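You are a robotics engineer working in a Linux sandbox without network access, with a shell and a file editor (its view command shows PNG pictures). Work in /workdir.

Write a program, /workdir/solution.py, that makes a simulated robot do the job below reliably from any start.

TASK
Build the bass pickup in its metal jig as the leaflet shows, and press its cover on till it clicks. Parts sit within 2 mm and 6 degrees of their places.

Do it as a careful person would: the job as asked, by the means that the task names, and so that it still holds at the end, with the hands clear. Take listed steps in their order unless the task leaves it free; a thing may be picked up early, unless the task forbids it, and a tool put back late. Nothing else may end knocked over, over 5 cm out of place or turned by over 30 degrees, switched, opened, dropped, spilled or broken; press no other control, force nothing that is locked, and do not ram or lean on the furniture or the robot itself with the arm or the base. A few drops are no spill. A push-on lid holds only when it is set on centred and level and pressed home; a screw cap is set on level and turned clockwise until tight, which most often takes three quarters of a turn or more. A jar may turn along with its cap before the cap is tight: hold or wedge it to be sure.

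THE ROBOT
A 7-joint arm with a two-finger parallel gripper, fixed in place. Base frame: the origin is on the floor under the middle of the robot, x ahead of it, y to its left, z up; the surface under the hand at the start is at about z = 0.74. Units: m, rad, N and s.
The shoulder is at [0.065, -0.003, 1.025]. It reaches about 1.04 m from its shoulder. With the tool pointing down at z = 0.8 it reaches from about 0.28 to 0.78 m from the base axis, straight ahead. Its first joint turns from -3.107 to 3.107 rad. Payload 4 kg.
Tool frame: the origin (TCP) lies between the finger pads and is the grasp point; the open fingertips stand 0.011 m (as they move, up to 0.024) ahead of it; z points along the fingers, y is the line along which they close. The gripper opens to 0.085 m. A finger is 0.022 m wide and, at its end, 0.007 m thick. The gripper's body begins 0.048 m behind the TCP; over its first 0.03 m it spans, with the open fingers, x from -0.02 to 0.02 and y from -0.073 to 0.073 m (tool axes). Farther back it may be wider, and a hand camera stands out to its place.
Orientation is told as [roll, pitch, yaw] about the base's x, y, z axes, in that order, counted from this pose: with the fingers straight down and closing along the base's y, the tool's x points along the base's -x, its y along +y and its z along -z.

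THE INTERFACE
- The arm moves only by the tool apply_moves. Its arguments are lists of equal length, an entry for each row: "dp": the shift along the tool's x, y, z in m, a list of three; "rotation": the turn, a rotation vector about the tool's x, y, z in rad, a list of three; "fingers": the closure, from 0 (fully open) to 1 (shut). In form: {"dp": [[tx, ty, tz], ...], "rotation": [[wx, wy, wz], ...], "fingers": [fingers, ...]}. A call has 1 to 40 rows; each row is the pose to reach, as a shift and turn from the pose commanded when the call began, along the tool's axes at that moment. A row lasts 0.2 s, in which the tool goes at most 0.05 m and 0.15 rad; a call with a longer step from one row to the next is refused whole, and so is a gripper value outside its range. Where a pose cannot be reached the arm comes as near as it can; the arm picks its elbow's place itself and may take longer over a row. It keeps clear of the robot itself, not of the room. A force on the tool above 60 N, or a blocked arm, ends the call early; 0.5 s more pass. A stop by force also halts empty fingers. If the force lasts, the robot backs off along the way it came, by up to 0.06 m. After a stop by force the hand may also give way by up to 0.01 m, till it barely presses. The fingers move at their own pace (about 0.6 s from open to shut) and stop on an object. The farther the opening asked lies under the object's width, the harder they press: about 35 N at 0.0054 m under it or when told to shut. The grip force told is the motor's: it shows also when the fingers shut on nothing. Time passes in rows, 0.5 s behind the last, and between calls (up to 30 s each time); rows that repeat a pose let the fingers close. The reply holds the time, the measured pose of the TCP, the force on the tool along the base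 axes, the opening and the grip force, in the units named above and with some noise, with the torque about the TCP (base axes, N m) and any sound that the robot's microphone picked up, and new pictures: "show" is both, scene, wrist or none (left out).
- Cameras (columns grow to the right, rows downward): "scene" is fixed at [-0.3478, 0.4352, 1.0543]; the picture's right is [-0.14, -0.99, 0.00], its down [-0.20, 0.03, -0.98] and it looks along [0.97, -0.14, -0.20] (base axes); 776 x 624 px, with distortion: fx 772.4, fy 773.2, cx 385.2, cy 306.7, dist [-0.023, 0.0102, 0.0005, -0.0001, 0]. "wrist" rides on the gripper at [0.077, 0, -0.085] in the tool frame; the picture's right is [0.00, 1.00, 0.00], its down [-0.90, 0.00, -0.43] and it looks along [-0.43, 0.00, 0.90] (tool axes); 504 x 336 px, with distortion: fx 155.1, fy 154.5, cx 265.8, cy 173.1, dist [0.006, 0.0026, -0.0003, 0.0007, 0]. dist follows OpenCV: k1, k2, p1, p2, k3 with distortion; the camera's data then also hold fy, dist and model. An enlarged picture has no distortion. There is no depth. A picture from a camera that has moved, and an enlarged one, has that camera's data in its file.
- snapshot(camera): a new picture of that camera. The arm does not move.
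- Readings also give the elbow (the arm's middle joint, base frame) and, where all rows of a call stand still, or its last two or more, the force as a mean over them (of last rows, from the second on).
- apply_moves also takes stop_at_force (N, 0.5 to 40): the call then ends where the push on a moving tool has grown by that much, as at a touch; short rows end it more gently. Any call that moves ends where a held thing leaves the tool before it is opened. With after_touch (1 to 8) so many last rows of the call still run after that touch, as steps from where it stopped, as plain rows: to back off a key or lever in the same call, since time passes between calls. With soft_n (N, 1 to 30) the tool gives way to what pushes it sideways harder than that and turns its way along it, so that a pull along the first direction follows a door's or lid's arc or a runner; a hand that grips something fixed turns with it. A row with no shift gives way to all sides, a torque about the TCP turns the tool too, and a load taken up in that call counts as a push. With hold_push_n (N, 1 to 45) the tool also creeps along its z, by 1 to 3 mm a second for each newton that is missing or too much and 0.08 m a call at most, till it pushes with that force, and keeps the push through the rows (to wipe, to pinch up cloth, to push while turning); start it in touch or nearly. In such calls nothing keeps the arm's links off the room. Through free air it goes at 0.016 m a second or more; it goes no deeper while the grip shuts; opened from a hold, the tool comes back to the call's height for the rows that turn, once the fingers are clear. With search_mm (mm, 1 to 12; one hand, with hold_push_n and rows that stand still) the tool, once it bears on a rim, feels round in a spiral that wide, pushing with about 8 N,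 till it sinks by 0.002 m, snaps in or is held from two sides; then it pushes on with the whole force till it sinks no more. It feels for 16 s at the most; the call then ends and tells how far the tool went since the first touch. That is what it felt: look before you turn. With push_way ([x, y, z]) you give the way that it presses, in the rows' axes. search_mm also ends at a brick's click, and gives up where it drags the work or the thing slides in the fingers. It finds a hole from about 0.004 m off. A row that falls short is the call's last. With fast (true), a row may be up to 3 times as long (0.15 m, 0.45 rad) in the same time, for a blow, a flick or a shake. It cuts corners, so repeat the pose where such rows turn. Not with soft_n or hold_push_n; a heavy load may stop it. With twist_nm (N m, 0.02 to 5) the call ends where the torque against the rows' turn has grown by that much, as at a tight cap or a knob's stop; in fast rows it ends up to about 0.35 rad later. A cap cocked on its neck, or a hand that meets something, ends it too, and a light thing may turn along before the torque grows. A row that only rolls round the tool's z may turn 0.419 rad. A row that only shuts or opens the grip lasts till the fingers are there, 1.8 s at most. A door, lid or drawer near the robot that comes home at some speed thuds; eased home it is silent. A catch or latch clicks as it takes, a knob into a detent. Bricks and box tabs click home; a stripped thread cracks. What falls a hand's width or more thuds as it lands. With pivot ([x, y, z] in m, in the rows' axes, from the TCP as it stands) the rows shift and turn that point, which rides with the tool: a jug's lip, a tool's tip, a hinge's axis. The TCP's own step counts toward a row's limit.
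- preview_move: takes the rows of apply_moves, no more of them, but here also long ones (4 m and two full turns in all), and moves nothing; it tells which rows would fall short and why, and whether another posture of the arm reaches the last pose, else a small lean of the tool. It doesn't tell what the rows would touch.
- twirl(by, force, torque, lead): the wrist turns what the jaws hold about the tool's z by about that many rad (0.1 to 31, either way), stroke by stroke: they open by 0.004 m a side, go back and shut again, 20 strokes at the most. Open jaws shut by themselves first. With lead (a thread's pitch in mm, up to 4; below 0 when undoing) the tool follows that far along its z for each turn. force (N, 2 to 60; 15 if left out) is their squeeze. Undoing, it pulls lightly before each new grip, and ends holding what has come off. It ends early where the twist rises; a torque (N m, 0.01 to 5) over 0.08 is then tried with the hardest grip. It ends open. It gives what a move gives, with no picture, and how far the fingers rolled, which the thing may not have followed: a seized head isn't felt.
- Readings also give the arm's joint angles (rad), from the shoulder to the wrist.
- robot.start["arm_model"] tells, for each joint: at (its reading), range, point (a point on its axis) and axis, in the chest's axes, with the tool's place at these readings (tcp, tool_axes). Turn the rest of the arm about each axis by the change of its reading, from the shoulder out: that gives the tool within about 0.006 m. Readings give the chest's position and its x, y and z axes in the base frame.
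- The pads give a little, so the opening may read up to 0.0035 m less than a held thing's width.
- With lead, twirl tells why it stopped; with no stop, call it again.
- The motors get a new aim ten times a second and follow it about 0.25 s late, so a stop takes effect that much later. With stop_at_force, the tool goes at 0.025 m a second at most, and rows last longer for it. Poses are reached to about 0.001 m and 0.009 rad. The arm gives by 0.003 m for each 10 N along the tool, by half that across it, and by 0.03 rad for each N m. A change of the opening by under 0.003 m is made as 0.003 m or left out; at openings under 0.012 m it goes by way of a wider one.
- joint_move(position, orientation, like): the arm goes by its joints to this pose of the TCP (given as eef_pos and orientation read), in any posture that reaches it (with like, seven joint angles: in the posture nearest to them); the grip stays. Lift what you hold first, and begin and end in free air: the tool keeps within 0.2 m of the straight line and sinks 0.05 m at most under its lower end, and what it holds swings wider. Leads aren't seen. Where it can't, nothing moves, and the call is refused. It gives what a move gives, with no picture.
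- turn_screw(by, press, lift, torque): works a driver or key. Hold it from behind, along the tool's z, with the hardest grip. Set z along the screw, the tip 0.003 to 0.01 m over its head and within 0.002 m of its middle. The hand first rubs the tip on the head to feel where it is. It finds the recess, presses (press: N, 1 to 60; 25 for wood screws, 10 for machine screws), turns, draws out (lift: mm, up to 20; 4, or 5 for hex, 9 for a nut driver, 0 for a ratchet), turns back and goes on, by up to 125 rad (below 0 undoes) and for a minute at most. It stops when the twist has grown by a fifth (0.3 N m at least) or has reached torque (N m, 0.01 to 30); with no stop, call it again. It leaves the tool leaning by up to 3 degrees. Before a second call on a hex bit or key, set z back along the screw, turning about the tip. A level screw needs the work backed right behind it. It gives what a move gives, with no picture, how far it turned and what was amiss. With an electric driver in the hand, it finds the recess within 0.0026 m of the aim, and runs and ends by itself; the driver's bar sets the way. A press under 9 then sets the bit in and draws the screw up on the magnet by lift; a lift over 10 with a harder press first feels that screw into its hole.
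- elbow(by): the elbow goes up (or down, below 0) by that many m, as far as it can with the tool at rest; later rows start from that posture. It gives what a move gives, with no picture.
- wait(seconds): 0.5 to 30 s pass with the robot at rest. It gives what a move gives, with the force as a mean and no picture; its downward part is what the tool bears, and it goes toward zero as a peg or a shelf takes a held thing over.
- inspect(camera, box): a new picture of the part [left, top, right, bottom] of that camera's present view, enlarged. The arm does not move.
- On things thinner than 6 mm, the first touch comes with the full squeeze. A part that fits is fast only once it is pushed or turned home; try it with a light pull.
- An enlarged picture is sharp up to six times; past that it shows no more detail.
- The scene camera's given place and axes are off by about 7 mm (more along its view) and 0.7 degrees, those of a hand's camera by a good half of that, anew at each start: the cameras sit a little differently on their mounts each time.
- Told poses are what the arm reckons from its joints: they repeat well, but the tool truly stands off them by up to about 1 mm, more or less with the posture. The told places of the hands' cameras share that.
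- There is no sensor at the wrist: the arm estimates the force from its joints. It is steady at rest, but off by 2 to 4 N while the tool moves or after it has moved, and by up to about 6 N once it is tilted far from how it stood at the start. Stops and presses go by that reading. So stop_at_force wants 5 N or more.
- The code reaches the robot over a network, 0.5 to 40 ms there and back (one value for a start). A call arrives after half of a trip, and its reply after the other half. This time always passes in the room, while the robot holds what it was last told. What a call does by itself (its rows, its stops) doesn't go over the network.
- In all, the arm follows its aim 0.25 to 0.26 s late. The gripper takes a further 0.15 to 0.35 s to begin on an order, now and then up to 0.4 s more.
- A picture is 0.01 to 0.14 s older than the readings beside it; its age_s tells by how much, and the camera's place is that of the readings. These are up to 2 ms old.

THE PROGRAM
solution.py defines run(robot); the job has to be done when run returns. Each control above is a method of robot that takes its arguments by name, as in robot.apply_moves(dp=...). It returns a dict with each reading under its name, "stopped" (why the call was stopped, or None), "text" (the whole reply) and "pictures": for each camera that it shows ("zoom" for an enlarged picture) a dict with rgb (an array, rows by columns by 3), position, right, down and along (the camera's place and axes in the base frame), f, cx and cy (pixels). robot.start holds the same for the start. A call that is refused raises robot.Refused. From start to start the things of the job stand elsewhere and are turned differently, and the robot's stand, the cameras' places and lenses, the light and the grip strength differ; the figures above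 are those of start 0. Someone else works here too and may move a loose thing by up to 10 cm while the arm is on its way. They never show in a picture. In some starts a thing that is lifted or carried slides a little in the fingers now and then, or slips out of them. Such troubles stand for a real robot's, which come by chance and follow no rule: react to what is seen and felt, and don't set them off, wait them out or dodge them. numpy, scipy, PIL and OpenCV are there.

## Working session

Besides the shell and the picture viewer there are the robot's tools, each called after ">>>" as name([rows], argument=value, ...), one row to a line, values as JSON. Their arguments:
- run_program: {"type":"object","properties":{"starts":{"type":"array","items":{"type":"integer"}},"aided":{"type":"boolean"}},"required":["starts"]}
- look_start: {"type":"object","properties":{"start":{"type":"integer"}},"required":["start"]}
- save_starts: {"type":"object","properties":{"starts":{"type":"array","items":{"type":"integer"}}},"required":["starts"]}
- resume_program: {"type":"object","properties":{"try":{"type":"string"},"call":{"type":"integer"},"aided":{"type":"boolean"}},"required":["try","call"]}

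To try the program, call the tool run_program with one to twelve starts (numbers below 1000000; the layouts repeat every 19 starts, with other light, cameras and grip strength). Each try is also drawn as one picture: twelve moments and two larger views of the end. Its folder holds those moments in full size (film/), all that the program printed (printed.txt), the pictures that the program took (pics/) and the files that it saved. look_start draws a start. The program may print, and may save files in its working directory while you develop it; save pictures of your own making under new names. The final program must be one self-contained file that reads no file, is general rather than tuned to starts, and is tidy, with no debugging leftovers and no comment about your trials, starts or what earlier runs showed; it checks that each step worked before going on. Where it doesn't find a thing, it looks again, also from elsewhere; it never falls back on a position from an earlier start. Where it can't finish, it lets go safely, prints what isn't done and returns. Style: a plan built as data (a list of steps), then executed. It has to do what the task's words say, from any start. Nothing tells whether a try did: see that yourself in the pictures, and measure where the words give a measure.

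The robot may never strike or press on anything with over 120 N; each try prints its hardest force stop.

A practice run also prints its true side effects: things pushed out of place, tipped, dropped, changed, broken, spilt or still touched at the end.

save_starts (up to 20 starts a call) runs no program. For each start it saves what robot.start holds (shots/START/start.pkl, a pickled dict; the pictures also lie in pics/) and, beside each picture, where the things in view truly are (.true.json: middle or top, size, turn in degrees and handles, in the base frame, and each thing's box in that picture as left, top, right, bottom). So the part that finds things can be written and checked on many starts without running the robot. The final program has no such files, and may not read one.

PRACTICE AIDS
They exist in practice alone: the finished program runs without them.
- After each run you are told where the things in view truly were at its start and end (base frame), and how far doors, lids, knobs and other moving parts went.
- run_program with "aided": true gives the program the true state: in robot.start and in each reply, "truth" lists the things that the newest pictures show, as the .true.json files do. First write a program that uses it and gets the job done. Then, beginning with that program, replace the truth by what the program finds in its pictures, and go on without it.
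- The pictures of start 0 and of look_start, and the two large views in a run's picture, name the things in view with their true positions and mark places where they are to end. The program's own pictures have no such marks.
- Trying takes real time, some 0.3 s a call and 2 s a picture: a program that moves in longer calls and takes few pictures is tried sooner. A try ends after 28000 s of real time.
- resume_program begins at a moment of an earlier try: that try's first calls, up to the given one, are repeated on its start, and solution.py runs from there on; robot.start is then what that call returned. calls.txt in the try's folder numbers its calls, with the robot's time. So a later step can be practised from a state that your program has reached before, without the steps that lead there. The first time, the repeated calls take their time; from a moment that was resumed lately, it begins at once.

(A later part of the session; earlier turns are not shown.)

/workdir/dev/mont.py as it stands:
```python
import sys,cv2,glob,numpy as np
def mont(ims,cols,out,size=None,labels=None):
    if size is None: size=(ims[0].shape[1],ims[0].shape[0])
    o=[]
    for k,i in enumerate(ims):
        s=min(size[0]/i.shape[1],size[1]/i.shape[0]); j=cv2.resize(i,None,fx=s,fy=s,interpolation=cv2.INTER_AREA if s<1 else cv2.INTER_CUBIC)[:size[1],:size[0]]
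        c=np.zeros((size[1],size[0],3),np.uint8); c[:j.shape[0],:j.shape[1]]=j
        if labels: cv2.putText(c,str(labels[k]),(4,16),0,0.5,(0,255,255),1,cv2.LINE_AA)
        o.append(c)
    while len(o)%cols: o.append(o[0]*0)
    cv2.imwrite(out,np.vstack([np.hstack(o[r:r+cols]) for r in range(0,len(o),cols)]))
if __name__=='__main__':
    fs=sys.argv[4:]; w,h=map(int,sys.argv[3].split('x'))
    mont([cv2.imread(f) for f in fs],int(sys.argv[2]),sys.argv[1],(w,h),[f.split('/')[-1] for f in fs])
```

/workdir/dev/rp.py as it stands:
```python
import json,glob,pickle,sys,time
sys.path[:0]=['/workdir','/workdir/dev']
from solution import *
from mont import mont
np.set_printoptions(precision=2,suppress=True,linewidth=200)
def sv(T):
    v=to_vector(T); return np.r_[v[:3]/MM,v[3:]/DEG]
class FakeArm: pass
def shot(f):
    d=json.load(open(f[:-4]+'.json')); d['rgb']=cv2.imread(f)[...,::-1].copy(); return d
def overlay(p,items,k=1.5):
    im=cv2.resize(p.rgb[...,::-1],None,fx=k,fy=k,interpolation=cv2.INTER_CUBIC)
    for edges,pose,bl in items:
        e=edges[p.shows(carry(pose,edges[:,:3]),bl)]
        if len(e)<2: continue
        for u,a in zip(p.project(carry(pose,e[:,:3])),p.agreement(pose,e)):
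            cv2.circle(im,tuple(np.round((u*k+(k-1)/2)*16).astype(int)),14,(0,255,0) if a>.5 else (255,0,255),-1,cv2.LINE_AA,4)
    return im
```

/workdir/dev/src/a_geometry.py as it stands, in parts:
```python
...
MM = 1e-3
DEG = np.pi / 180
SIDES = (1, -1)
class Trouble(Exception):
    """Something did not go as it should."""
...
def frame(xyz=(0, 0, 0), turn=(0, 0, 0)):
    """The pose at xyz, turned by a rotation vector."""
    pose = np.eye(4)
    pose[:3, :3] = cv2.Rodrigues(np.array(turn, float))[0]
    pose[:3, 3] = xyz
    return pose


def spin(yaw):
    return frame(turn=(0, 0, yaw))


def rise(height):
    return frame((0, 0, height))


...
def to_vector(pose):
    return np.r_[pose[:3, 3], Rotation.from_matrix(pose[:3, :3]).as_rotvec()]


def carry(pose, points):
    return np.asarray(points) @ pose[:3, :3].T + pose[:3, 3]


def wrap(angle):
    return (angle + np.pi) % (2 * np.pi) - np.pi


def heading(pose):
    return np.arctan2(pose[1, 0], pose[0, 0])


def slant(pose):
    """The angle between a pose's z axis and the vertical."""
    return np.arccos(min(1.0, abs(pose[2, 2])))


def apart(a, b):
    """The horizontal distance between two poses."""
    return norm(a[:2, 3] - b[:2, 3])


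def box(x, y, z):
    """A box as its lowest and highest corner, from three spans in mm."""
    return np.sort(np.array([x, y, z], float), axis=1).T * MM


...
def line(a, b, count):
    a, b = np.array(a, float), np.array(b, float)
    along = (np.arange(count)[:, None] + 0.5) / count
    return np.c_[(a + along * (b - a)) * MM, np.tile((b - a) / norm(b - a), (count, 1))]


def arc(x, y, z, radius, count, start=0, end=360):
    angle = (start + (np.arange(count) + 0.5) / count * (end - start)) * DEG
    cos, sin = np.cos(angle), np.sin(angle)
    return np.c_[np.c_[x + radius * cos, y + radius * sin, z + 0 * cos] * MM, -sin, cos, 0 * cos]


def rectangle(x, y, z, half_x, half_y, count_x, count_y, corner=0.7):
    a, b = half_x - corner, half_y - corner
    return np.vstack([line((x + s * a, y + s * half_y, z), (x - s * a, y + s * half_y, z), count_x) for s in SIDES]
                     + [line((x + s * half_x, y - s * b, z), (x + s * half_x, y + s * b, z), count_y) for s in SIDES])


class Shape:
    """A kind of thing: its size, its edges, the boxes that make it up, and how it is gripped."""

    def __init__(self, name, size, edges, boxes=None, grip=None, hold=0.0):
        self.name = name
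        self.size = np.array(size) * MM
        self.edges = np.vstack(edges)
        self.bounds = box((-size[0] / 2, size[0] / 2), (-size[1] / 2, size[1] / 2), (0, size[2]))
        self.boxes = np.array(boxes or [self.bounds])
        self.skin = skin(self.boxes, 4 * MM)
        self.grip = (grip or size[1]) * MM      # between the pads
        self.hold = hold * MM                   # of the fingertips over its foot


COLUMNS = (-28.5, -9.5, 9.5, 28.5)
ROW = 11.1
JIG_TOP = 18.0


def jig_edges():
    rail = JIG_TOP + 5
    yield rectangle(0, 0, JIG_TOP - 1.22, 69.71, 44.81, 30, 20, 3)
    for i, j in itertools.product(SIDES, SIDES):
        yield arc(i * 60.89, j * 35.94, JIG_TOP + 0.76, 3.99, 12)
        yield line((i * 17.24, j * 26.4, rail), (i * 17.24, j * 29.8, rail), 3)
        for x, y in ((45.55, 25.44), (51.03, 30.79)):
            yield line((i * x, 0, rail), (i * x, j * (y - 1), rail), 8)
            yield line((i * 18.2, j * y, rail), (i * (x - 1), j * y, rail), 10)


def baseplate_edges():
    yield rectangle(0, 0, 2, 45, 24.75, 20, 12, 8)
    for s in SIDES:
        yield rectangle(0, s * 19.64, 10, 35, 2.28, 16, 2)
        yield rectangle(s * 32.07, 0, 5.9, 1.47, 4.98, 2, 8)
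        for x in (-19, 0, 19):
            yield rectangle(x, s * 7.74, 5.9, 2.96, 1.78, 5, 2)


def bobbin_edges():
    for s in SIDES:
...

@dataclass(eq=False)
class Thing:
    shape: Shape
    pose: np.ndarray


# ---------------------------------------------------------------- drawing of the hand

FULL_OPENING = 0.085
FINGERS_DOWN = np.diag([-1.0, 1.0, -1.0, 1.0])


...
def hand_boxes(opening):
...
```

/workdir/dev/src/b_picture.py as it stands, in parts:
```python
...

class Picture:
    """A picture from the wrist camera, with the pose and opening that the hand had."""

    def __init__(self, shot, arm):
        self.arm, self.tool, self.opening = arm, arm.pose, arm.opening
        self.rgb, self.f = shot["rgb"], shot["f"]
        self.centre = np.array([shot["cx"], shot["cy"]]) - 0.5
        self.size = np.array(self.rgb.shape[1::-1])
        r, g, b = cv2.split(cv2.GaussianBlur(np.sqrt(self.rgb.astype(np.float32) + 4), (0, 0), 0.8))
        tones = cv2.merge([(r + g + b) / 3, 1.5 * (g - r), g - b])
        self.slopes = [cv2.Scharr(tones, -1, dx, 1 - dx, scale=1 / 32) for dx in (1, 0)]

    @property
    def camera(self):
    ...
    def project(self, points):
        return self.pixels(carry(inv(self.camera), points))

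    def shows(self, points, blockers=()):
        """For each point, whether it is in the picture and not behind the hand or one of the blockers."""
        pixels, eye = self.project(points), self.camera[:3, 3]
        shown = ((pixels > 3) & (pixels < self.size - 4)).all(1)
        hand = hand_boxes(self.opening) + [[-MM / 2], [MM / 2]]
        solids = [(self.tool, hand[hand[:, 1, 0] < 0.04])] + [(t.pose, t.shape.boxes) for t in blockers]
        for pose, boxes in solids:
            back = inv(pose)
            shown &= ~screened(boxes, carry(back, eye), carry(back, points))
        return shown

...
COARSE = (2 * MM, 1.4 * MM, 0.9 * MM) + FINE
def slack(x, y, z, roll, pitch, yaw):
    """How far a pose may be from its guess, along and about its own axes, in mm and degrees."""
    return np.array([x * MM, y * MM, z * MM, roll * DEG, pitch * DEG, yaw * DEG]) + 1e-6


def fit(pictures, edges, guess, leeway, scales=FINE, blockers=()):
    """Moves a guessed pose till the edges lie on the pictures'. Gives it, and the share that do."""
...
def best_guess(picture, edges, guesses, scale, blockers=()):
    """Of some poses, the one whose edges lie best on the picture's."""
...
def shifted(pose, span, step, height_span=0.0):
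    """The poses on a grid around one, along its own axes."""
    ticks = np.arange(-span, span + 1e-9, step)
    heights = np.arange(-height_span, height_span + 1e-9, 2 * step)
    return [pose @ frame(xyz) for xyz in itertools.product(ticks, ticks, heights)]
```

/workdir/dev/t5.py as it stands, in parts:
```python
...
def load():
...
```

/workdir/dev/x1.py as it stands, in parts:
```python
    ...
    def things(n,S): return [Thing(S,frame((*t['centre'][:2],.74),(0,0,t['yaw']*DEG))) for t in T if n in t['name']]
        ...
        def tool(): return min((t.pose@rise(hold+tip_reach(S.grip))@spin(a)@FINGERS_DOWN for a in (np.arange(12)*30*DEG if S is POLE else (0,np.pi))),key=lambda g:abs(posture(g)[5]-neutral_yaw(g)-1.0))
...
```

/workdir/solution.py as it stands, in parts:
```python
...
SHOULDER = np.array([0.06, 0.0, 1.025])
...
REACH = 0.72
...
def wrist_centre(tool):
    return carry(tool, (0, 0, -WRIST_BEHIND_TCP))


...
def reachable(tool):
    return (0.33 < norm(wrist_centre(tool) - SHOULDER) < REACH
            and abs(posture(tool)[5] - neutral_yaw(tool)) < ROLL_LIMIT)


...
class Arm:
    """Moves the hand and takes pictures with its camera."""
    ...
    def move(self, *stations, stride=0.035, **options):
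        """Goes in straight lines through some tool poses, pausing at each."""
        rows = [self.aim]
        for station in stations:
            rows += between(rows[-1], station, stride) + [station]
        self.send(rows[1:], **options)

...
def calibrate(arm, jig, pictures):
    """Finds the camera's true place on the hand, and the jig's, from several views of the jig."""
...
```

View /workdir/v/a.png

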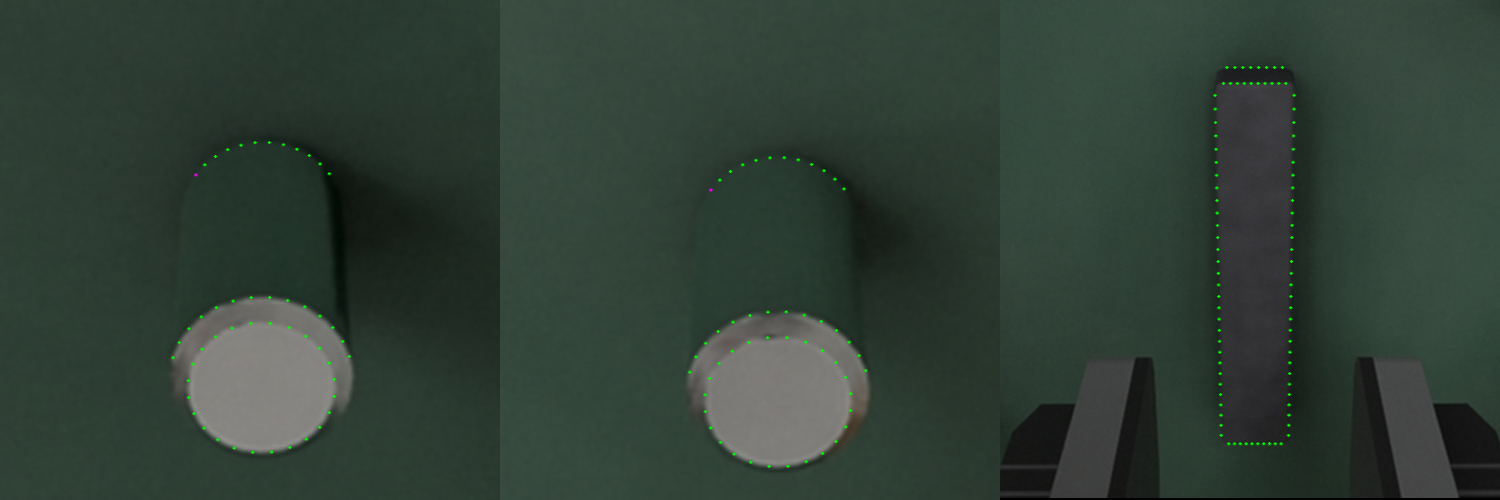

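```bash
cd /workdir && python3 - <<'E'
import pickle,numpy as np,cv2,glob
for s in range(19):
    d=pickle.load(open(f'shots/{s}/start.pkl','rb')); im=d['pictures']['wrist']['rgb']
    r,g,b=cv2.split(cv2.GaussianBlur(im.astype(np.float32)+6,(0,0),1))
    t=np.log(g/r); u=np.log(g/b); m=(t>.17)&(u>0)
    dark=np.zeros_like(m); dark[310:,230:300]=1
    print(s,d['eef_pos'],d['orientation'],'n',m.sum(),'tint',np.percentile(t[m],[5,50,95]).round(2),'g/b',np.percentile(u[m],[5,50,95]).round(2),'g',np.median(g[m]).round(),'hand',np.median(t[dark]).round(2),np.median(u[dark]).round(2))
E
```

```text
0 [0.2613, 0.3781, 0.9844] [0.0, 0.0, 0.002] n 24014 tint [0.21 0.24 0.27] g/b [0.19 0.22 0.24] g 85.0 hand -0.08 0.09
1 [0.5047, 0.2033, 0.9872] [0.002, 0.0, 0.0] n 39637 tint [0.19 0.21 0.24] g/b [0.16 0.18 0.21] g 84.0 hand -0.12 0.06
2 [0.4583, 0.2926, 1.0202] [0.002, -0.002, 0.0] n 39249 tint [0.22 0.25 0.28] g/b [0.15 0.17 0.2 ] g 81.0 hand -0.07 0.06
3 [0.4395, 0.1348, 1.0472] [0.0, 0.0, 0.0] n 34796 tint [0.2  0.24 0.26] g/b [0.18 0.2  0.23] g 78.0 hand -0.09 0.08
4 [0.2748, 0.3689, 1.0126] [0.002, 0.0, 0.0] n 32703 tint [0.23 0.28 0.3 ] g/b [0.13 0.16 0.18] g 83.0 hand -0.04 0.04
5 [0.0745, 0.4534, 1.0004] [0.0, 0.0, 0.002] n 13142 tint [0.21 0.3  0.32] g/b [0.14 0.17 0.19] g 108.0 hand -0.03 0.04
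6 [0.3379, 0.3113, 1.0184] [-0.002, 0.002, 0.002] n 30299 tint [0.2  0.25 0.27] g/b [0.15 0.18 0.21] g 97.0 hand -0.06 0.05
7 [0.3135, 0.3361, 1.0888] [0.0, 0.0, 0.0] n 22154 tint [0.22 0.29 0.32] g/b [0.14 0.17 0.19] g 82.0 hand -0.04 0.04
8 [-0.012, 0.4501, 0.9853] [0.002, 0.0, 0.0] n 6794 tint [0.2  0.29 0.32] g/b [0.18 0.2  0.22] g 102.0 hand -0.04 0.08
9 [0.2736, 0.4303, 1.0113] [0.0, 0.0, 0.002] n 35428 tint [0.24 0.29 0.32] g/b [0.15 0.18 0.21] g 86.0 hand -0.02 0.05
10 [0.3146, 0.3352, 1.0423] [0.0, 0.0, 0.002] n 29329 tint [0.22 0.26 0.29] g/b [0.18 0.2  0.23] g 94.0 hand -0.06 0.07
11 [0.2199, 0.4039, 0.9898] [0.002, 0.0, 0.001] n 38442 tint [0.21 0.24 0.27] g/b [0.2  0.22 0.25] g 114.0 hand -0.07 0.1
12 [0.4577, 0.1646, 1.0469] [0.0, 0.0, 0.0] n 34690 tint [0.24 0.31 0.35] g/b [0.14 0.18 0.21] g 74.0 hand 0.0 0.05
13 [0.438, 0.1453, 1.0635] [0.002, 0.0, 0.0] n 29991 tint [0.24 0.31 0.34] g/b [0.09 0.12 0.15] g 86.0 hand -0.0 -0.01
14 [0.3158, 0.3346, 1.0297] [0.0, 0.0, 0.0] n 40793 tint [0.24 0.28 0.31] g/b [0.16 0.18 0.21] g 106.0 hand -0.03 0.06
15 [0.181, 0.4228, 1.0407] [0.0, -0.002, 0.0] n 13875 tint [0.2  0.28 0.31] g/b [0.19 0.21 0.24] g 89.0 hand -0.05 0.08
16 [0.2699, 0.3719, 1.0566] [-0.002, 0.002, 0.0] n 20971 tint [0.23 0.31 0.33] g/b [0.16 0.18 0.21] g 88.0 hand -0.02 0.06
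17 [0.2475, 0.3877, 1.0792] [0.002, 0.0, 0.0] n 12877 tint [0.2  0.25 0.27] g/b [0.15 0.17 0.19] g 84.0 hand -0.09 0.05
18 [0.3456, 0.2603, 1.0306] [0.0, 0.0, 0.0] n 26243 tint [0.23 0.3  0.33] g/b [0.15 0.18 0.2 ] g 94.0 hand -0.02 0.05
```

```bash
cd /workdir && python3 - <<'E'
f='dev/src/a_geometry.py'; s=open(f).read()
a=s.index('class Shape'); b=s.index('@dataclass(eq=False)\nclass Thing')
s=s[:a]+'''class Shape:
    """A kind of thing: its size, its edges, the boxes that make it up, and where it can be gripped.

    The first of the edges is its outline. A grip is (middle, width, height): where across the part the
    pads close, how far apart they then are, and how high over its foot the fingertips stand."""

    def __init__(self, name, size, edges, boxes=None, grips=()):
        edges = list(edges)
        self.name = name
        self.size = np.array(size) * MM
        self.outline, self.edges = edges[0], np.vstack(edges)
        self.bounds = box((-size[0] / 2, size[0] / 2), (-size[1] / 2, size[1] / 2), (0, size[2]))
        self.boxes = np.array(boxes or [self.bounds])
        self.skin = skin(self.boxes, 4 * MM)
        self.grips = np.array(grips) * MM


COLUMNS = (-28.5, -9.5, 9.5, 28.5)
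ROW = 11.1
JIG_TOP = 18.5
RAIL_TOP = 23.0


def jig_edges():
    yield rectangle(0, 0, 16.8, 69.71, 44.81, 30, 20, 3)
    for i, j in itertools.product(SIDES, SIDES):
        yield arc(i * 60.89, j * 35.94, 18.8, 3.99, 12)
        yield line((i * 17.24, j * 26.4, RAIL_TOP), (i * 17.24, j * 29.8, RAIL_TOP), 3)
        for x, y in ((45.55, 25.44), (51.03, 30.79)):
            yield line((i * x, 0, RAIL_TOP), (i * x, j * (y - 1), RAIL_TOP), 8)
            yield line((i * 18.2, j * y, RAIL_TOP), (i * (x - 1), j * y, RAIL_TOP), 10)


def baseplate_edges():
    yield rectangle(0, 0, 2, 45, 24.75, 20, 12, 8)
    for s in SIDES:
        yield rectangle(0, s * 19.64, 10, 35, 2.28, 16, 2)
        yield rectangle(s * 32.07, 0, 5.9, 1.47, 4.98, 2, 8)
        for x in (-19, 0, 19):
            yield rectangle(x, s * 7.74, 5.9, 2.96, 1.78, 5, 2)


def bobbin_edges():
    yield np.vstack([line((s * 31.2, s * 10.7, 12), (-s * 31.2, s * 10.7, 12), 24) for s in SIDES]
                    + [arc(s * 31.2, 0, 12, 10.7, 16, -90 * s, 180 - 90 * s) for s in SIDES])
    for x, radius, count in [(38, 1.8, 8), (-38, 1.8, 8)] + [(x, 4.91, 20) for x in COLUMNS]:
        yield arc(x, 0, 12, radius, count)


JIG = Shape("jig", (140, 90, RAIL_TOP), jig_edges(),
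            [box((-70, 70), (-45, 45), (0, 16.8)), box((-68, 68), (-43, 43), (16, JIG_TOP))]
            + [box((i * 45.6, i * 51), (-30.8, 30.8), (JIG_TOP, RAIL_TOP)) for i in SIDES]
            + [box((i * 17.3, i * 51), (j * 25.5, j * 30.8), (JIG_TOP, RAIL_TOP)) for i in SIDES for j in SIDES])
BLOCK = Shape("pole block", (150, 72, 16), [rectangle(0, 0, 16, 75, 36, 40, 20, 2)])
BASEPLATE = Shape("baseplate", (90, 49.5, 22), baseplate_edges(),
                  [box((-44, 44), (-24.5, 24.5), (0, 2))]
                  + [box((-35, 35), (s * 17.4, s * 21.9), (2, 10)) for s in SIDES]
                  + [box((i * 36.5, i * 39.5), (j * 9.6, j * 12.6), (2, 22)) for i in SIDES for j in SIDES],
                  grips=[(0, 43.8, 4), (19.64, 4.6, 7), (-19.64, 4.6, 7)])
BAR = Shape("ferrite bar", (59.3, 10.7, 8), [rectangle(0, 0, 8, 29.62, 5.36, 30, 10)], grips=[(0, 10.7, 3)])
BOBBIN = Shape("bobbin", (83.8, 21.4, 12), bobbin_edges(),
               [box((-34, 34), (-10.7, 10.7), (0, 12)), box((-41.9, 41.9), (-6, 6), (0, 12))], grips=[(0, 21.4, 6)])
POLE = Shape("pole piece", (9.5, 9.5, 22), [arc(0, 0, 21.5, 4.3, 24)], grips=[(0, 9.5, 13)])
COVER = Shape("cover", (89.7, 49.4, 22),
              [rectangle(0, 0, 22, 44.85, 24.7, 24, 12, 8)]
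              + [arc(x, s * ROW, 22, 5.28, 16) for x in COLUMNS for s in SIDES], grips=[(0, 49.4, 10)])

# A pole seen from close by, from its -x side: its flat top, the chamfer below that, and its foot.
POLE_CLOSE_UP = np.vstack([arc(0, 0, 22, 3.83, 40), arc(0, 0, 21.03, 4.8, 14, 100, 260), arc(0, 0, 0.3, 4.75, 14, 125, 235)])


'''+s[b:]
s=s.replace('''class Thing:
    shape: Shape
    pose: np.ndarray
''','''class Thing:
    shape: Shape
    pose: np.ndarray

    def corners(self, margin=0.0):
        return carry(self.pose, corners(self.shape.bounds + [[-margin, -margin, 0], [margin, margin, 0]]))

    def skin(self):
        return carry(self.pose, self.shape.skin)
''')
open(f,'w').write(s)

f='dev/src/b_picture.py'; s=open(f).read()
s=s.replace('''        r, g, b = cv2.split(cv2.GaussianBlur(np.sqrt(self.rgb.astype(np.float32) + 4), (0, 0), 0.8))
        tones = cv2.merge([(r + g + b) / 3, 1.5 * (g - r), g - b])
        self.slopes = [cv2.Scharr(tones, -1, dx, 1 - dx, scale=1 / 32) for dx in (1, 0)]
''','''        r, g, b = cv2.split(cv2.GaussianBlur(np.sqrt(self.rgb.astype(np.float32) + 4), (0, 0), 0.8))
        self.tones = cv2.merge([(r + g + b) / 3, 1.5 * (g - r), g - b])
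        self.slopes = slopes(self.tones)
        self.tint = cv2.GaussianBlur(np.where(g > 0.99 * b, 2 * np.log(g / r), 0), (0, 0), 0.7)
''')
s=s.replace('''class Picture:''','''def slopes(image):
    return [cv2.Scharr(image, -1, dx, 1 - dx, scale=1 / 32) for dx in (1, 0)]


def disc(radius):
    size = 2 * int(round(radius)) + 1
    return cv2.getStructuringElement(cv2.MORPH_ELLIPSE, (size, size))


class Picture:''')
s=s.replace('''    def shows(self, points''','''    def on_plane(self, pixels, z):
        """The points at height z that lie under some pixels."""
        camera = self.camera
        rays = np.c_[(pixels - self.centre) / self.f, np.ones(len(pixels))] @ camera[:3, :3].T
        return camera[:3, 3] + rays * (camera[2, 3] - z) / np.maximum(-rays[:, 2:], 0.2)

    def sample(self, mask, points):
        """A mask's values at the pixels of some points; False outside the picture."""
        pixels = np.rint(np.clip(self.project(points), -1, self.size)).astype(int) + 1
        return np.pad(mask, 1)[pixels[..., 1], pixels[..., 0]]

    def silhouettes(self, things, margin):
        mask = np.zeros(self.rgb.shape[:2], np.uint8)
        for thing in things:
            points = thing.corners(margin)
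            if carry(inv(self.camera), points)[:, 2].min() > 0.02:
                cv2.fillConvexPoly(mask, cv2.convexHull(np.rint(self.project(points)).astype(np.int32)), 1)
        return mask > 0

    def pixel_size(self, pose):
        return carry(inv(self.camera), pose[:3, 3])[2] / self.f

    def shows(self, points''')
open(f,'w').write(s)
E
cat > dev/src/e_scene.py <<'E'

# ---------------------------------------------------------------- the mat and the space over it

TABLE_ABOUT = 0.74
OVER_EVERYTHING = 0.31
CELL = 0.01


class Mat:
    """The green work mat. Its frame lies in the middle of its front edge, y pointing away from the robot."""

    def __init__(self, overviews, z):
        tints = np.concatenate([picture.tint[picture.tint > 0.12] for picture in overviews])
        if len(tints) < 1500:
            raise Trouble("the work mat is not in view")
        self.least_tint, self.z = np.median(tints) - 0.15, z
        spots = np.vstack([p.on_plane(np.argwhere(self.largest_piece(p))[::3, ::-1], z) for p in overviews])
        self.middle = spots.mean(0)
        angle = cv2.minAreaRect(spots[:, :2].astype(np.float32))[2] * DEG
        away = np.arctan2(self.middle[1], self.middle[0]) - np.pi / 2
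        turn = spin(away + wrap(4 * (angle - away)) / 4)
        low, high = np.percentile(carry(inv(turn), spots), [0.05, 99.95], axis=0)
        self.pose = turn @ frame(((low[0] + high[0]) / 2, low[1], z))
        self.half_width, self.depth = (high[0] - low[0]) / 2, high[1] - low[1]

    def green(self, picture):
        return picture.tint > self.least_tint

    def largest_piece(self, picture):
        pieces, _ = ndimage.label(ndimage.binary_opening(self.green(picture), iterations=2))
        return pieces == np.bincount(pieces[pieces > 0], minlength=2).argmax()

    def margin(self, points):
        """How far points lie inside the mat's edges."""
        x, y, _ = np.moveaxis(carry(inv(self.pose), points), -1, 0)
        return np.minimum(self.half_width - abs(x), np.minimum(y, self.depth - y))

    def at(self, x, y, height=0.0):
        return self.pose @ frame((x, y, height))


class Room:
    """The space that the hand may use: wherever the camera has seen through to the mat, and straight
    above the open mat, clear of whatever stands beside or behind it."""

    def __init__(self, mat, overviews, things):
        self.corner = mat.at(-mat.half_width - 0.1, -0.3)
        ticks = [np.arange(0, span, CELL) for span in (2 * mat.half_width + 0.2, mat.depth + 0.4, 0.42)]
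        cells = carry(self.corner, np.stack(np.meshgrid(*ticks, indexing="ij"), -1))
        seen = np.zeros(cells.shape[:3], bool)
        for picture in overviews:
            covered = mat.largest_piece(picture) | picture.silhouettes(things, 3 * MM)
            seen |= picture.sample(ndimage.binary_fill_holes(ndimage.binary_closing(covered, disc(4))), cells)
        x, y, _ = np.moveaxis(carry(inv(mat.pose), cells[:, :, 0]), -1, 0)
        abreast = abs(x) < mat.half_width
        open_mat = np.logical_and.accumulate(seen[:, :, 0] | (abreast & (y < 0.025)), axis=1)
        free = seen | ndimage.binary_erosion(open_mat, np.ones((11, 1)))[:, :, None]
        free |= (abreast & (y < mat.depth))[:, :, None] & (ticks[2] > OVER_EVERYTHING - 0.04)
        self.distance = (ndimage.distance_transform_edt(free) - ndimage.distance_transform_edt(~free)) * CELL

    def clearance(self, points):
        cells = carry(inv(self.corner), points).T / CELL
        return ndimage.map_coordinates(self.distance, cells, order=1, mode="nearest").min() - CELL / 2


# ---------------------------------------------------------------- finding things

SEARCH_CELL = 1.25 * MM


def outline_matches(picture, shape, z, where, count):
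    """The likeliest level poses of a shape with its foot at z and its middle within a mask of the picture."""
    top = z + shape.outline[0, 2]
    spots = picture.on_plane(np.argwhere(where)[:, ::-1], top)
    if not len(spots):
        return []
    reach = norm(shape.outline[:, :2], axis=1).max() + 4 * SEARCH_CELL
    low, high = spots.min(0) - reach, spots.max(0) + reach
    x, y = np.meshgrid(np.arange(low[0], high[0], SEARCH_CELL), np.arange(low[1], high[1], SEARCH_CELL))
    grid = np.stack([x, y, 0 * x + top], -1)
    blur = max(0.1, 0.4 * SEARCH_CELL / picture.pixel_size(frame(spots.mean(0))))
    flat = cv2.remap(cv2.GaussianBlur(picture.tones, (0, 0), blur), picture.project(grid).astype(np.float32), None,
                     cv2.INTER_LINEAR, borderMode=cv2.BORDER_REPLICATE)
    gx, gy = slopes(flat)
    field = ((gy - 1j * gx) ** 2).sum(2)                # edge directions, doubled so that signs drop out
    field = ndimage.gaussian_filter(field / (abs(field) + 0.25 ** 2), 0.7).ravel()
    inside = picture.sample(where, grid)
    inside &= (grid[..., :2] > low[:2] + reach - MM).all(2) & (grid[..., :2] < high[:2] - reach + MM).all(2)
    cells = np.flatnonzero(inside)
    if not len(cells):
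        return []
    outline = shape.outline[::len(shape.outline) // 48 + 1]
    yaws = np.arange(0, np.pi, 2 * SEARCH_CELL / reach) if shape is not POLE else [0.0]
    scores = []
    for yaw in yaws:
        steps = np.rint(carry(spin(yaw), outline[:, :3])[:, :2] / SEARCH_CELL).astype(int) @ [1, x.shape[1]]
        ways = ((outline[:, 3] + 1j * outline[:, 4]) * np.exp(1j * yaw)) ** 2
        scores.append((field[cells[:, None] + steps] @ ways.conj().astype(field.dtype)).real / len(outline))
    score, best_yaw, places = np.max(scores, 0), np.argmax(scores, 0), grid.reshape(-1, 3)[cells]
    poses = []
    while len(poses) < count and score.max() > 0.2:
        i = score.argmax()
        poses.append(frame((*places[i, :2], z), (0, 0, yaws[best_yaw[i]])))
        score[norm(places - places[i], axis=1) < 8 * MM] = 0
    return poses


def mat_shares(picture, mat, thing):
    """How much of the mat shows just inside a thing's outline, and just outside it."""
    outline = thing.shape.outline
    outward = np.cross(outline[:, 3:], [0, 0, 1.0])
    shares = []
    for offset in (-2 * MM, 4 * MM):
        points = carry(thing.pose, outline[:, :3] + offset * outward)
        shares.append(picture.sample(mat.green(picture), points[picture.shows(points)]).sum()
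                      / max(1, picture.shows(points).sum()))
    return shares


def in_view(picture, thing):
    return picture.shows(carry(thing.pose, thing.shape.outline[:, :3])).mean()


def pole_fit(picture, guess, leeway, blockers=()):
    """Fits an upright pole, turned to face the camera as its close-up drawing does."""
    away = guess[:2, 3] - picture.camera[:2, 3]
    guess = frame(guess[:3, 3], (0, 0, np.arctan2(away[1], away[0])))
    edges = POLE_CLOSE_UP if picture.pixel_size(guess) < 0.35 * MM else POLE.edges
    guess = best_guess(picture, edges, shifted(guess, 1.5 * leeway[0], leeway[0] / 2), 0.3 * MM, blockers)
    return fit([picture], edges, guess, leeway, blockers=blockers)


def confirm(picture, mat, shape, guess, height_doubt=0.5):
    """The thing that stands on the mat near a guessed pose, if the picture bears it out."""
    if shape is POLE:
        pose, quality = pole_fit(picture, guess, slack(1, 1, 0, 0, 0, 0))
    else:
        guess = best_guess(picture, shape.edges, shifted(guess, 3 * MM, 1.5 * MM), 0.8 * MM)
        pose, quality = fit([picture], shape.edges, guess, slack(2, 2, height_doubt, 0, 0, 3), COARSE[1:])
    thing = Thing(shape, pose)
    inside, outside = mat_shares(picture, mat, thing)
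    TRACE.append((shape.name, pose, quality, inside, outside, in_view(picture, thing)))  #DBG
    if quality > LEAST_QUALITY.get(shape, 0.5) and inside < 0.25 and outside > 0.3 and in_view(picture, thing) > 0.7:
        return thing
    return None


LEAST_QUALITY = {JIG: 0.35, BASEPLATE: 0.4, BAR: 0.6, POLE: 0.55}
TRACE = []  #DBG


def unexplained(picture, mat, things):
    """The pixels over the mat that show neither the mat, the hand nor one of the things."""
    odd = ~mat.green(picture) & ~picture.silhouettes(things, 1.5 * MM)
    spots = picture.on_plane(np.argwhere(odd)[:, ::-1], mat.z + 0.015)
    odd[odd] = (mat.margin(spots) > -0.012) & picture.shows(spots)
    return odd


def detect(picture, mat, shapes, known):
    """The things of these shapes that a picture shows on the mat, apart from the known ones."""
    found = []
    odd = unexplained(picture, mat, known)
    pixel = picture.pixel_size(frame(picture.on_plane(picture.size[None] / 2, mat.z)[0]))
    from_mat = ndimage.distance_transform_edt(~ndimage.binary_opening(mat.green(picture), iterations=2)) * pixel
    for shape in shapes:
        where = odd & (from_mat > (shape.size[1] / 4 if shape is not BOBBIN else 0)) & (from_mat < shape.size[1] + 0.01)
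        for guess in outline_matches(picture, shape, mat.z, where, 12 if shape is POLE else 4):
            if picture.sample(odd, carry(guess, shape.outline[:, :3] * [0.8, 0.8, 1])).mean() > 0.5:
                thing = confirm(picture, mat, shape, guess)
                if thing:
                    found.append(thing)
                    odd &= ~picture.silhouettes([thing], 1.5 * MM)
    return found

E
cat > dev/x4.py <<'E'

# ---- experiment: survey data
import pickle
def within_reach(tool):
    x, y, _ = tool[:3, 3] - SHOULDER
    axis = np.array([y, -x, 0]) / np.hypot(x, y)
    for lean in np.arange(0, 46, 2) * DEG:
        leaning = frame(tool[:3, 3], lean * axis) @ frame(-tool[:3, 3]) @ tool
        if norm(wrist_centre(leaning) - SHOULDER) < REACH - 0.004:
            return leaning
    return leaning
def run(robot):
    arm=Arm(robot); LOG=[]; m0=arm.mount.copy()
    def look(pts=None,tag=''):
        p=arm.look(pts); LOG.append(dict(tag=tag,tool=p.tool,opening=p.opening,f=p.f,cx=p.centre[0]+.5,cy=p.centre[1]+.5)); return p
    try:
        high=arm.pose.copy(); high[2,3]=TABLE_ABOUT+OVER_EVERYTHING; arm.move(high)
        over=[look(None,'over')]
        for k in range(2):
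            mat=Mat(over,TABLE_ABOUT); p=frame((*mat.middle[:2],high[2,3]))
            t=within_reach(p@spin(np.arctan2(p[1,3],p[0,3])-np.pi)@frame((.06,0,0))@FINGERS_DOWN)
            if apart(t,arm.pose)>.05 or k==0: arm.move(t); over.append(look(None,'over'))
        mat=Mat(over,TABLE_ABOUT); w=mat.half_width; tiles=[]
        print(np.round(to_vector(mat.pose),3),round(w,3),round(mat.depth,3))
        for x,y,yaw in ((0,0,-90),(.07-w,.19,0),(0,.25,-90),(w-.125,.19,-180)):
            t=within_reach(mat.at(x,y,OVER_EVERYTHING)@spin(yaw*DEG)@FINGERS_DOWN); arm.move(t); print(round(slant(t)/DEG),round(apart(t,arm.pose),4),arm.stopped,end='; ')
            over.append(look(None,'over'))
            under=frame((*(arm.pose@arm.mount)[:2,3],mat.z),(0,0,heading(mat.pose)+yaw*DEG))
            for k in (-1,0,1):
                c=under@frame((.04,k*.2,0))
                if mat.margin(c[:3,3])>-.06: tiles.append(look(carry(c,[[-.13,0,0],[.13,0,0],[0,.19,0],[0,-.19,0]]),'tile'))
        mat=Mat(over,TABLE_ABOUT)
        T=robot.start['truth']; blk=[t for t in T if 'block' in t['name']]
        jig=None
        for p in tiles:
            for dz in (0,.012,-.012):
                for g in outline_matches(p,JIG,mat.z+dz,unexplained(p,mat,[])&(ndimage.distance_transform_edt(~mat.green(p))>25),2):
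                    t=confirm(p,mat,JIG,g,8)
                    if t and in_view(p,t)>.95: jig=t
                if jig: break
            if jig: break
        jig.pose=frame((*jig.pose[:2,3],mat.z),(0,0,heading(mat.pose)+wrap(2*(heading(jig.pose)-heading(mat.pose)))/2))
        room=Room(mat,over,[jig]); pics=[]; H=skin(hand_boxes(.085),.012)
        for yaw,lx,ly in ((-180,0,0),(-180,0,20),(-180,20,0),(-90,20,0),(-90,0,0),(0,20,0),(0,0,-20),(0,0,0)):
            t=jig.pose@rise(.02)@frame(turn=(lx*DEG,ly*DEG,0))@spin(yaw*DEG)@frame((.025,0,.09))@FINGERS_DOWN
            c=room.clearance(carry(t,H)); print(reachable(t),round(c,3),end='; ')
            if c>.01 and reachable(t):
                if not pics: u=t.copy(); u[2,3]=1.0; arm.move(within_reach(u))
                arm.move(t); pics.append(look(jig.corners(.01),'jig'))
        calibrate(arm,jig,pics); print(np.round(to_vector(jig.pose),4))
    finally:
        r=robot.snapshot(camera='scene')
        pickle.dump(dict(log=LOG,m0=m0,mount=arm.mount,jig=jig.pose if jig else None,truth=robot.start['truth']+r['truth']),open('log.pkl','wb'))
E
cat dev/src/[a-e]_*.py dev/x4.py > solution.py; python3 -c "import solution"
```

```text
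(no output)
```

>>> run_program(starts=[8,11], aided=true)

```text
start 8: the program ran to its end; ended at 57 s after 44 calls; force stops 0; side effects: none; picture: runs/013_start8/film.png
truly, at the start (base frame, m): brass baseplate middle [0.294, 0.336, 0.751], turned 50.0 degrees; grey ferrite bar middle [0.557, 0.418, 0.744], turned 169.0 degrees; wound bobbin middle [0.249, 0.52, 0.746], turned 25.0 degrees; steel pole piece middle [0.122, 0.454, 0.751], turned 45.0 degrees; steel pole piece middle [0.489, 0.322, 0.751], turned 166.0 degrees; steel pole piece middle [0.415, 0.303, 0.751], turned -18.0 degrees; steel pole piece middle [0.604, 0.388, 0.751], turned 157.0 degrees; steel pole piece middle [0.306, 0.427, 0.751], turned -118.0 degrees; steel pole piece middle [0.326, 0.471, 0.751], turned -1.0 degrees; steel pole piece middle [0.658, 0.205, 0.751], turned 71.0 degrees; cream bass pickup cover middle [0.355, 0.228, 0.751], turned 140.0 degrees; hand brush middle [0.05, 0.594, 0.889], turned -43.0 degrees; maple blank middle [0.038, 0.844, 0.862], turned -45.0 degrees
truly, at the end (base frame, m): brass baseplate middle [0.294, 0.336, 0.751], turned 50.0 degrees; grey ferrite bar middle [0.557, 0.418, 0.744], turned 169.0 degrees; wound bobbin middle [0.249, 0.52, 0.746], turned 25.0 degrees; steel pole piece middle [0.122, 0.454, 0.751], turned 45.0 degrees; steel pole piece middle [0.489, 0.322, 0.751], turned 166.0 degrees; steel pole piece middle [0.415, 0.303, 0.751], turned -18.0 degrees; steel pole piece middle [0.604, 0.388, 0.751], turned 157.0 degrees; steel pole piece middle [0.306, 0.427, 0.751], turned -118.0 degrees; steel pole piece middle [0.326, 0.471, 0.751], turned -1.0 degrees; steel pole piece middle [0.658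, 0.205, 0.751], turned 71.0 degrees; steel pole piece middle [0.38, 0.53, 0.751], turned 122.0 degrees; cream bass pickup cover middle [0.355, 0.228, 0.751], turned 140.0 degrees; pole block middle [0.501, 0.253, 0.748], turned -45.0 degrees; bass pickup leaflet middle [0.59, 0.628, 0.873], turned -48.0 degrees; hand brush middle [0.05, 0.594, 0.889], turned -43.0 degrees
[ 0.311  0.185  0.74   0.     0.    -0.791] 0.344 0.43
0 0.0003 None; 0 0.0003 None; 0 0.0008 None; 0 0.0004 None; True 0.119; True 0.118; True 0.159; True 0.168; True 0.117; True 0.163; True 0.097; True 0.118; strays [[-0.02, -0.01, -0.01, -0.19, -0.17, 0.49], [-0.14, 0.07, -0.14, -0.14, 0.17, -0.23], [-0.04, -0.22, 0.52, -0.27, 0.02, 0.15], [-0.0, 0.09, -0.02, 0.04, -0.3, 0.02], [-0.06, 0.3, -0.09, -0.03, -0.24, 0.07], [0.12, -0.07, -0.11, 0.36, 0.33, 0.17], [0.33, -0.26, -0.01, 0.24, 0.04, -0.66], [-0.18, 0.1, -0.14, 0.03, 0.22, 0.03]] mount [ 1.49 -2.26 -2.86 17.58 -8.05  3.48]
[ 0.4336  0.4058  0.7404  0.      0.     -0.7932]

start 11: the program ran to its end; ended at 56 s after 44 calls; force stops 0; side effects: none; picture: runs/013_start11/film.png
truly, at the start (base frame, m): brass baseplate middle [0.246, 0.644, 0.751], turned 153.0 degrees; grey ferrite bar middle [0.268, 0.37, 0.744], turned 148.0 degrees; wound bobbin middle [0.378, 0.508, 0.746], turned 144.0 degrees; wound bobbin middle [0.146, 0.456, 0.746], turned -81.0 degrees; steel pole piece middle [0.326, 0.608, 0.751], turned 151.0 degrees; steel pole piece middle [0.16, 0.342, 0.751], turned 118.0 degrees; steel pole piece middle [0.285, 0.167, 0.751], turned 64.0 degrees; steel pole piece middle [0.471, 0.251, 0.751], turned -148.0 degrees; steel pole piece middle [0.292, 0.313, 0.751], turned 68.0 degrees; steel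 pole piece middle [0.437, 0.433, 0.751], turned -121.0 degrees; steel pole piece middle [0.246, 0.304, 0.751], turned -167.0 degrees; steel pole piece middle [0.396, 0.391, 0.751], turned -86.0 degrees; cream bass pickup cover middle [0.48, 0.398, 0.751], turned 50.0 degrees; pole block middle [0.394, 0.289, 0.748], turned -45.0 degrees; hand brush middle [-0.057, 0.629, 0.889], turned -43.0 degrees; bass pickup leaflet middle [0.527, 0.628, 0.873], turned -56.0 degrees
truly, at the end (base frame, m): brass baseplate middle [0.246, 0.644, 0.751], turned 153.0 degrees; grey ferrite bar middle [0.268, 0.37, 0.744], turned 148.0 degrees; wound bobbin middle [0.378, 0.508, 0.746], turned 144.0 degrees; wound bobbin middle [0.146, 0.456, 0.746], turned -81.0 degrees; steel pole piece middle [0.326, 0.608, 0.751], turned 151.0 degrees; steel pole piece middle [0.16, 0.342, 0.751], turned 118.0 degrees; steel pole piece middle [0.285, 0.167, 0.751], turned 64.0 degrees; steel pole piece middle [0.471, 0.251, 0.751], turned -148.0 degrees; steel pole piece middle [0.292, 0.313, 0.751], turned 68.0 degrees; steel pole piece middle [0.437, 0.433, 0.751], turned -121.0 degrees; steel pole piece middle [0.246, 0.304, 0.751], turned -167.0 degrees; steel pole piece middle [0.396, 0.391, 0.751], turned -86.0 degrees; cream bass pickup cover middle [0.48, 0.398, 0.751], turned 50.0 degrees; pole block middle [0.394, 0.289, 0.748], turned -45.0 degrees; bass pickup leaflet middle [0.527, 0.628, 0.873], turned -56.0 degrees; hand brush middle [-0.057, 0.629, 0.889], turned -43.0 degrees
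[ 0.206  0.23   0.74   0.     0.    -0.783] 0.344 0.72
0 0.0006 None; 0 0.0003 None; 0 0.0008 None; 0 0.0011 None; True 0.094; True 0.083; True 0.137; True 0.145; True 0.087; True 0.128; True 0.093; True 0.084; strays [[-0.02, 0.02, -0.07, -0.19, -0.12, -0.15], [-0.0, 0.12, -0.12, -0.3, 0.3, -0.0], [-0.09, 0.06, 0.37, -0.3, -0.21, 0.08], [0.14, -0.02, 0.01, -0.05, -0.08, 0.51], [0.06, -0.01, -0.25, 0.28, -0.06, -0.35], [0.05, -0.23, 0.1, 0.59, -0.02, 0.51], [-0.07, 0.07, 0.03, -0.15, -0.13, -0.53], [-0.09, -0.01, -0.07, 0.1, 0.36, 0.01]] mount [-2.08  3.46  2.99  3.02 -5.32 15.25]
[ 0.3268  0.4413  0.7399  0.      0.     -0.7956]
```

```bash
cd /workdir && cat >> dev/rp.py <<'E'
NAMES={'baseplate':BASEPLATE,'ferrite':BAR,'bobbin':BOBBIN,'steel pole':POLE,'cover':COVER,'block':BLOCK}
def load(run):
    D=pickle.load(open(f'runs/{run}/log.pkl','rb')); a=FakeArm(); a.mount=D['mount']; P=[]
    for l,f in zip(D['log'],sorted(glob.glob(f'runs/{run}/pics/*_zoom.png'))):
        a.pose,a.opening=l['tool'],l['opening']; p=Picture({**l,'rgb':cv2.imread(f)[...,::-1].copy()},a); p.tag=l['tag']; P.append(p)
    T=[]
    for t in D.get('truth',[]):
        for n,S in NAMES.items():
            if n in t['name']:
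                th=Thing(S,frame((*t['centre'][:2],.74),(0,0,(t['yaw']+90*(S is BLOCK))*DEG)))
                if not any(o.shape is S and apart(o.pose,th.pose)<.004 for o in T): T.append(th)
    return D,P,T
E
cat > dev/u3.py <<'E'
from rp import *
import solution
for run in sys.argv[1:]:
    D,P,T=load(run); jig=Thing(JIG,D['jig']); over=[p for p in P if p.tag=='over']; mat=Mat(over,jig.pose[2,3]); hits={id(t):[] for t in T}; ims=[]; t0=time.time()
    for p in P:
        if p.tag!='tile': continue
        TRACE.clear(); F=detect(p,mat,(BLOCK,COVER,BASEPLATE,BOBBIN,BAR,POLE),[jig])
        for n,pose,q,i,o,v in TRACE:
            m=[t for t in T if t.shape.name==n and apart(t.pose,pose)<.003]; acc=any(f.pose is pose for f in F)
            if m: hits[id(m[0])].append(f"{'+' if acc else '-'}{q:.2f}/{i:.1f}/{o:.1f}")
            elif acc or (q>.35 and i<.25 and o>.3 and v>.7): print('FALSE' if acc else 'near-false',n,pose[:2,3].round(3),np.round([q,i,o,v],2))
        ims.append(overlay(p,[(f.shape.edges,f.pose,()) for f in F],1))
    print(run,'time',round(time.time()-t0))
    for t in T: print('  ',t.shape.name,' '.join(hits[id(t)]))
    mont(ims,4,'v/a.png',(400,264))
E
python3 dev/u3.py 013_start8 013_start11
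```

```text
FALSE pole piece [0.31 0.43] [0.67 0.   1.   1.  ]
FALSE pole piece [0.12 0.46] [0.74 0.   0.62 1.  ]
FALSE pole piece [0.31 0.43] [0.68 0.   1.   1.  ]
near-false ferrite bar [0.45 0.21] [0.45 0.   0.5  1.  ]
near-false ferrite bar [0.31 0.19] [0.39 0.   0.42 0.78]
near-false ferrite bar [0.15 0.36] [0.45 0.   0.38 1.  ]
near-false ferrite bar [0.14 0.37] [0.45 0.   0.38 1.  ]
near-false bobbin [0.31 0.57] [0.49 0.   1.   1.  ]
near-false ferrite bar [0.14 0.36] [0.45 0.   0.38 1.  ]
near-false ferrite bar [0.14 0.36] [0.45 0.   0.38 1.  ]
FALSE pole block [0.45 0.69] [0.59 0.   0.62 0.78]
near-false bobbin [0.31 0.57] [0.49 0.   1.   1.  ]
near-false ferrite bar [0.49 0.81] [0.46 0.   0.33 0.84]
near-false ferrite bar [0.49 0.81] [0.39 0.   0.35 1.  ]
near-false ferrite bar [0.48 0.8 ] [0.39 0.   0.38 1.  ]
FALSE bobbin [0.31 0.57] [0.73 0.   0.89 1.  ]
FALSE bobbin [0.25 0.52] [0.79 0.   0.53 0.78]
FALSE pole piece [0.38 0.53] [0.79 0.   1.   1.  ]
FALSE pole piece [0.38 0.53] [0.76 0.   1.   1.  ]
near-false ferrite bar [0.43 0.07] [0.36 0.   0.43 1.  ]
near-false ferrite bar [0.43 0.08] [0.4  0.   0.42 0.78]
near-false ferrite bar [0.44 0.07] [0.36 0.   0.38 1.  ]
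near-false ferrite bar [0.46 0.05] [0.36 0.   0.38 1.  ]
near-false ferrite bar [0.44 0.07] [0.36 0.   0.38 1.  ]
near-false ferrite bar [0.45 0.06] [0.36 0.   0.38 1.  ]
013_start8 time 11
   baseplate +0.51/0.0/1.0 +0.59/0.0/1.0
   ferrite bar +0.87/0.0/1.0 +0.80/0.0/1.0 +0.79/0.0/1.0
   bobbin +0.57/0.0/1.0 +0.56/0.0/1.0 +0.60/0.0/1.0
   pole piece 
   pole piece +0.60/0.0/1.0 +0.68/0.0/1.0
   pole piece -0.53/0.0/1.0 +0.57/0.0/1.0 -0.52/0.0/1.0
   pole piece +0.55/0.0/1.0 -0.54/0.0/1.0
   pole piece 
   pole piece +0.77/0.0/1.0 +0.76/0.0/1.0
   pole piece +0.69/0.0/1.0 +0.61/0.0/1.0 +0.61/0.0/1.0
   cover -0.52/0.0/1.0 -0.49/0.0/1.0 +0.54/0.0/1.0
   pole block -0.60/0.0/1.0 -0.58/0.0/1.0
FALSE bobbin [0.15 0.46] [0.69 0.   0.91 1.  ]
near-false ferrite bar [0.21 0.22] [0.37 0.   0.38 1.  ]
near-false bobbin [0.14 0.46] [0.45 0.   0.97 0.79]
near-false ferrite bar [0.05 0.38] [0.41 0.   0.43 1.  ]
near-false ferrite bar [0.04 0.39] [0.41 0.   0.38 1.  ]
near-false bobbin [0.14 0.46] [0.48 0.   0.97 0.78]
near-false bobbin [0.14 0.46] [0.48 0.   0.97 0.79]
near-false ferrite bar [0.05 0.38] [0.43 0.   0.43 1.  ]
near-false pole block [0.4  0.75] [0.46 0.   0.5  1.  ]
near-false pole block [0.41 0.76] [0.44 0.   0.33 1.  ]
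near-false ferrite bar [0.35 0.76] [0.59 0.   0.5  1.  ]
near-false ferrite bar [0.35 0.72] [0.46 0.   0.5  1.  ]
near-false ferrite bar [0.37 0.77] [0.45 0.   0.38 1.  ]
near-false ferrite bar [0.35 0.71] [0.36 0.   0.38 1.  ]
FALSE baseplate [0.25 0.65] [0.51 0.   0.81 1.  ]
FALSE pole piece [0.33 0.61] [0.83 0.   1.   1.  ]
near-false cover [0.47 0.38] [0.38 0.11 0.72 1.  ]
near-false ferrite bar [0.45 0.33] [0.53 0.   0.31 1.  ]
FALSE pole piece [0.33 0.61] [0.8 0.  1.  1. ]
near-false ferrite bar [0.45 0.33] [0.52 0.   0.5  1.  ]
FALSE pole piece [0.47 0.25] [0.91 0.   1.   1.  ]
near-false pole piece [0.47 0.31] [0.37 0.   0.73 0.79]
near-false ferrite bar [0.32 0.12] [0.36 0.   0.43 1.  ]
near-false ferrite bar [0.32 0.12] [0.37 0.   0.38 1.  ]
near-false ferrite bar [0.31 0.13] [0.4  0.   0.42 0.75]
FALSE pole piece [0.47 0.25] [0.88 0.   1.   1.  ]
near-false ferrite bar [0.32 0.12] [0.36 0.   0.38 1.  ]
near-false ferrite bar [0.32 0.12] [0.36 0.   0.43 1.  ]
near-false ferrite bar [0.33 0.11] [0.37 0.   0.38 1.  ]
near-false ferrite bar [0.37 0.07] [0.36 0.   0.38 1.  ]
FALSE pole piece [0.47 0.25] [0.94 0.   1.   1.  ]
013_start11 time 11
   baseplate +0.84/0.0/1.0 +0.84/0.0/1.0
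   ferrite bar +0.76/0.0/1.0 +0.77/0.0/1.0
   bobbin +0.61/0.0/1.0 +0.63/0.0/1.0
   bobbin 
   pole piece -0.45/0.0/1.0 -0.56/0.0/1.0
   pole piece +0.82/0.0/1.0 +0.83/0.0/1.0
   pole piece +0.69/0.0/0.8 +0.73/0.0/0.8
   pole piece +0.80/0.0/1.0 +0.80/0.0/1.0
   pole piece +0.68/0.0/1.0 +0.59/0.0/1.0 +0.65/0.0/1.0
   pole piece +0.67/0.0/1.0 +0.63/0.0/1.0
   pole piece +0.82/0.0/1.0 +0.78/0.0/1.0 -0.90/0.0/1.0
   pole piece -0.89/0.0/1.0 +0.63/0.0/1.0 +0.70/0.0/1.0
   cover +0.59/0.0/1.0
   pole block -0.80/0.0/0.8 -0.79/0.0/1.0
```

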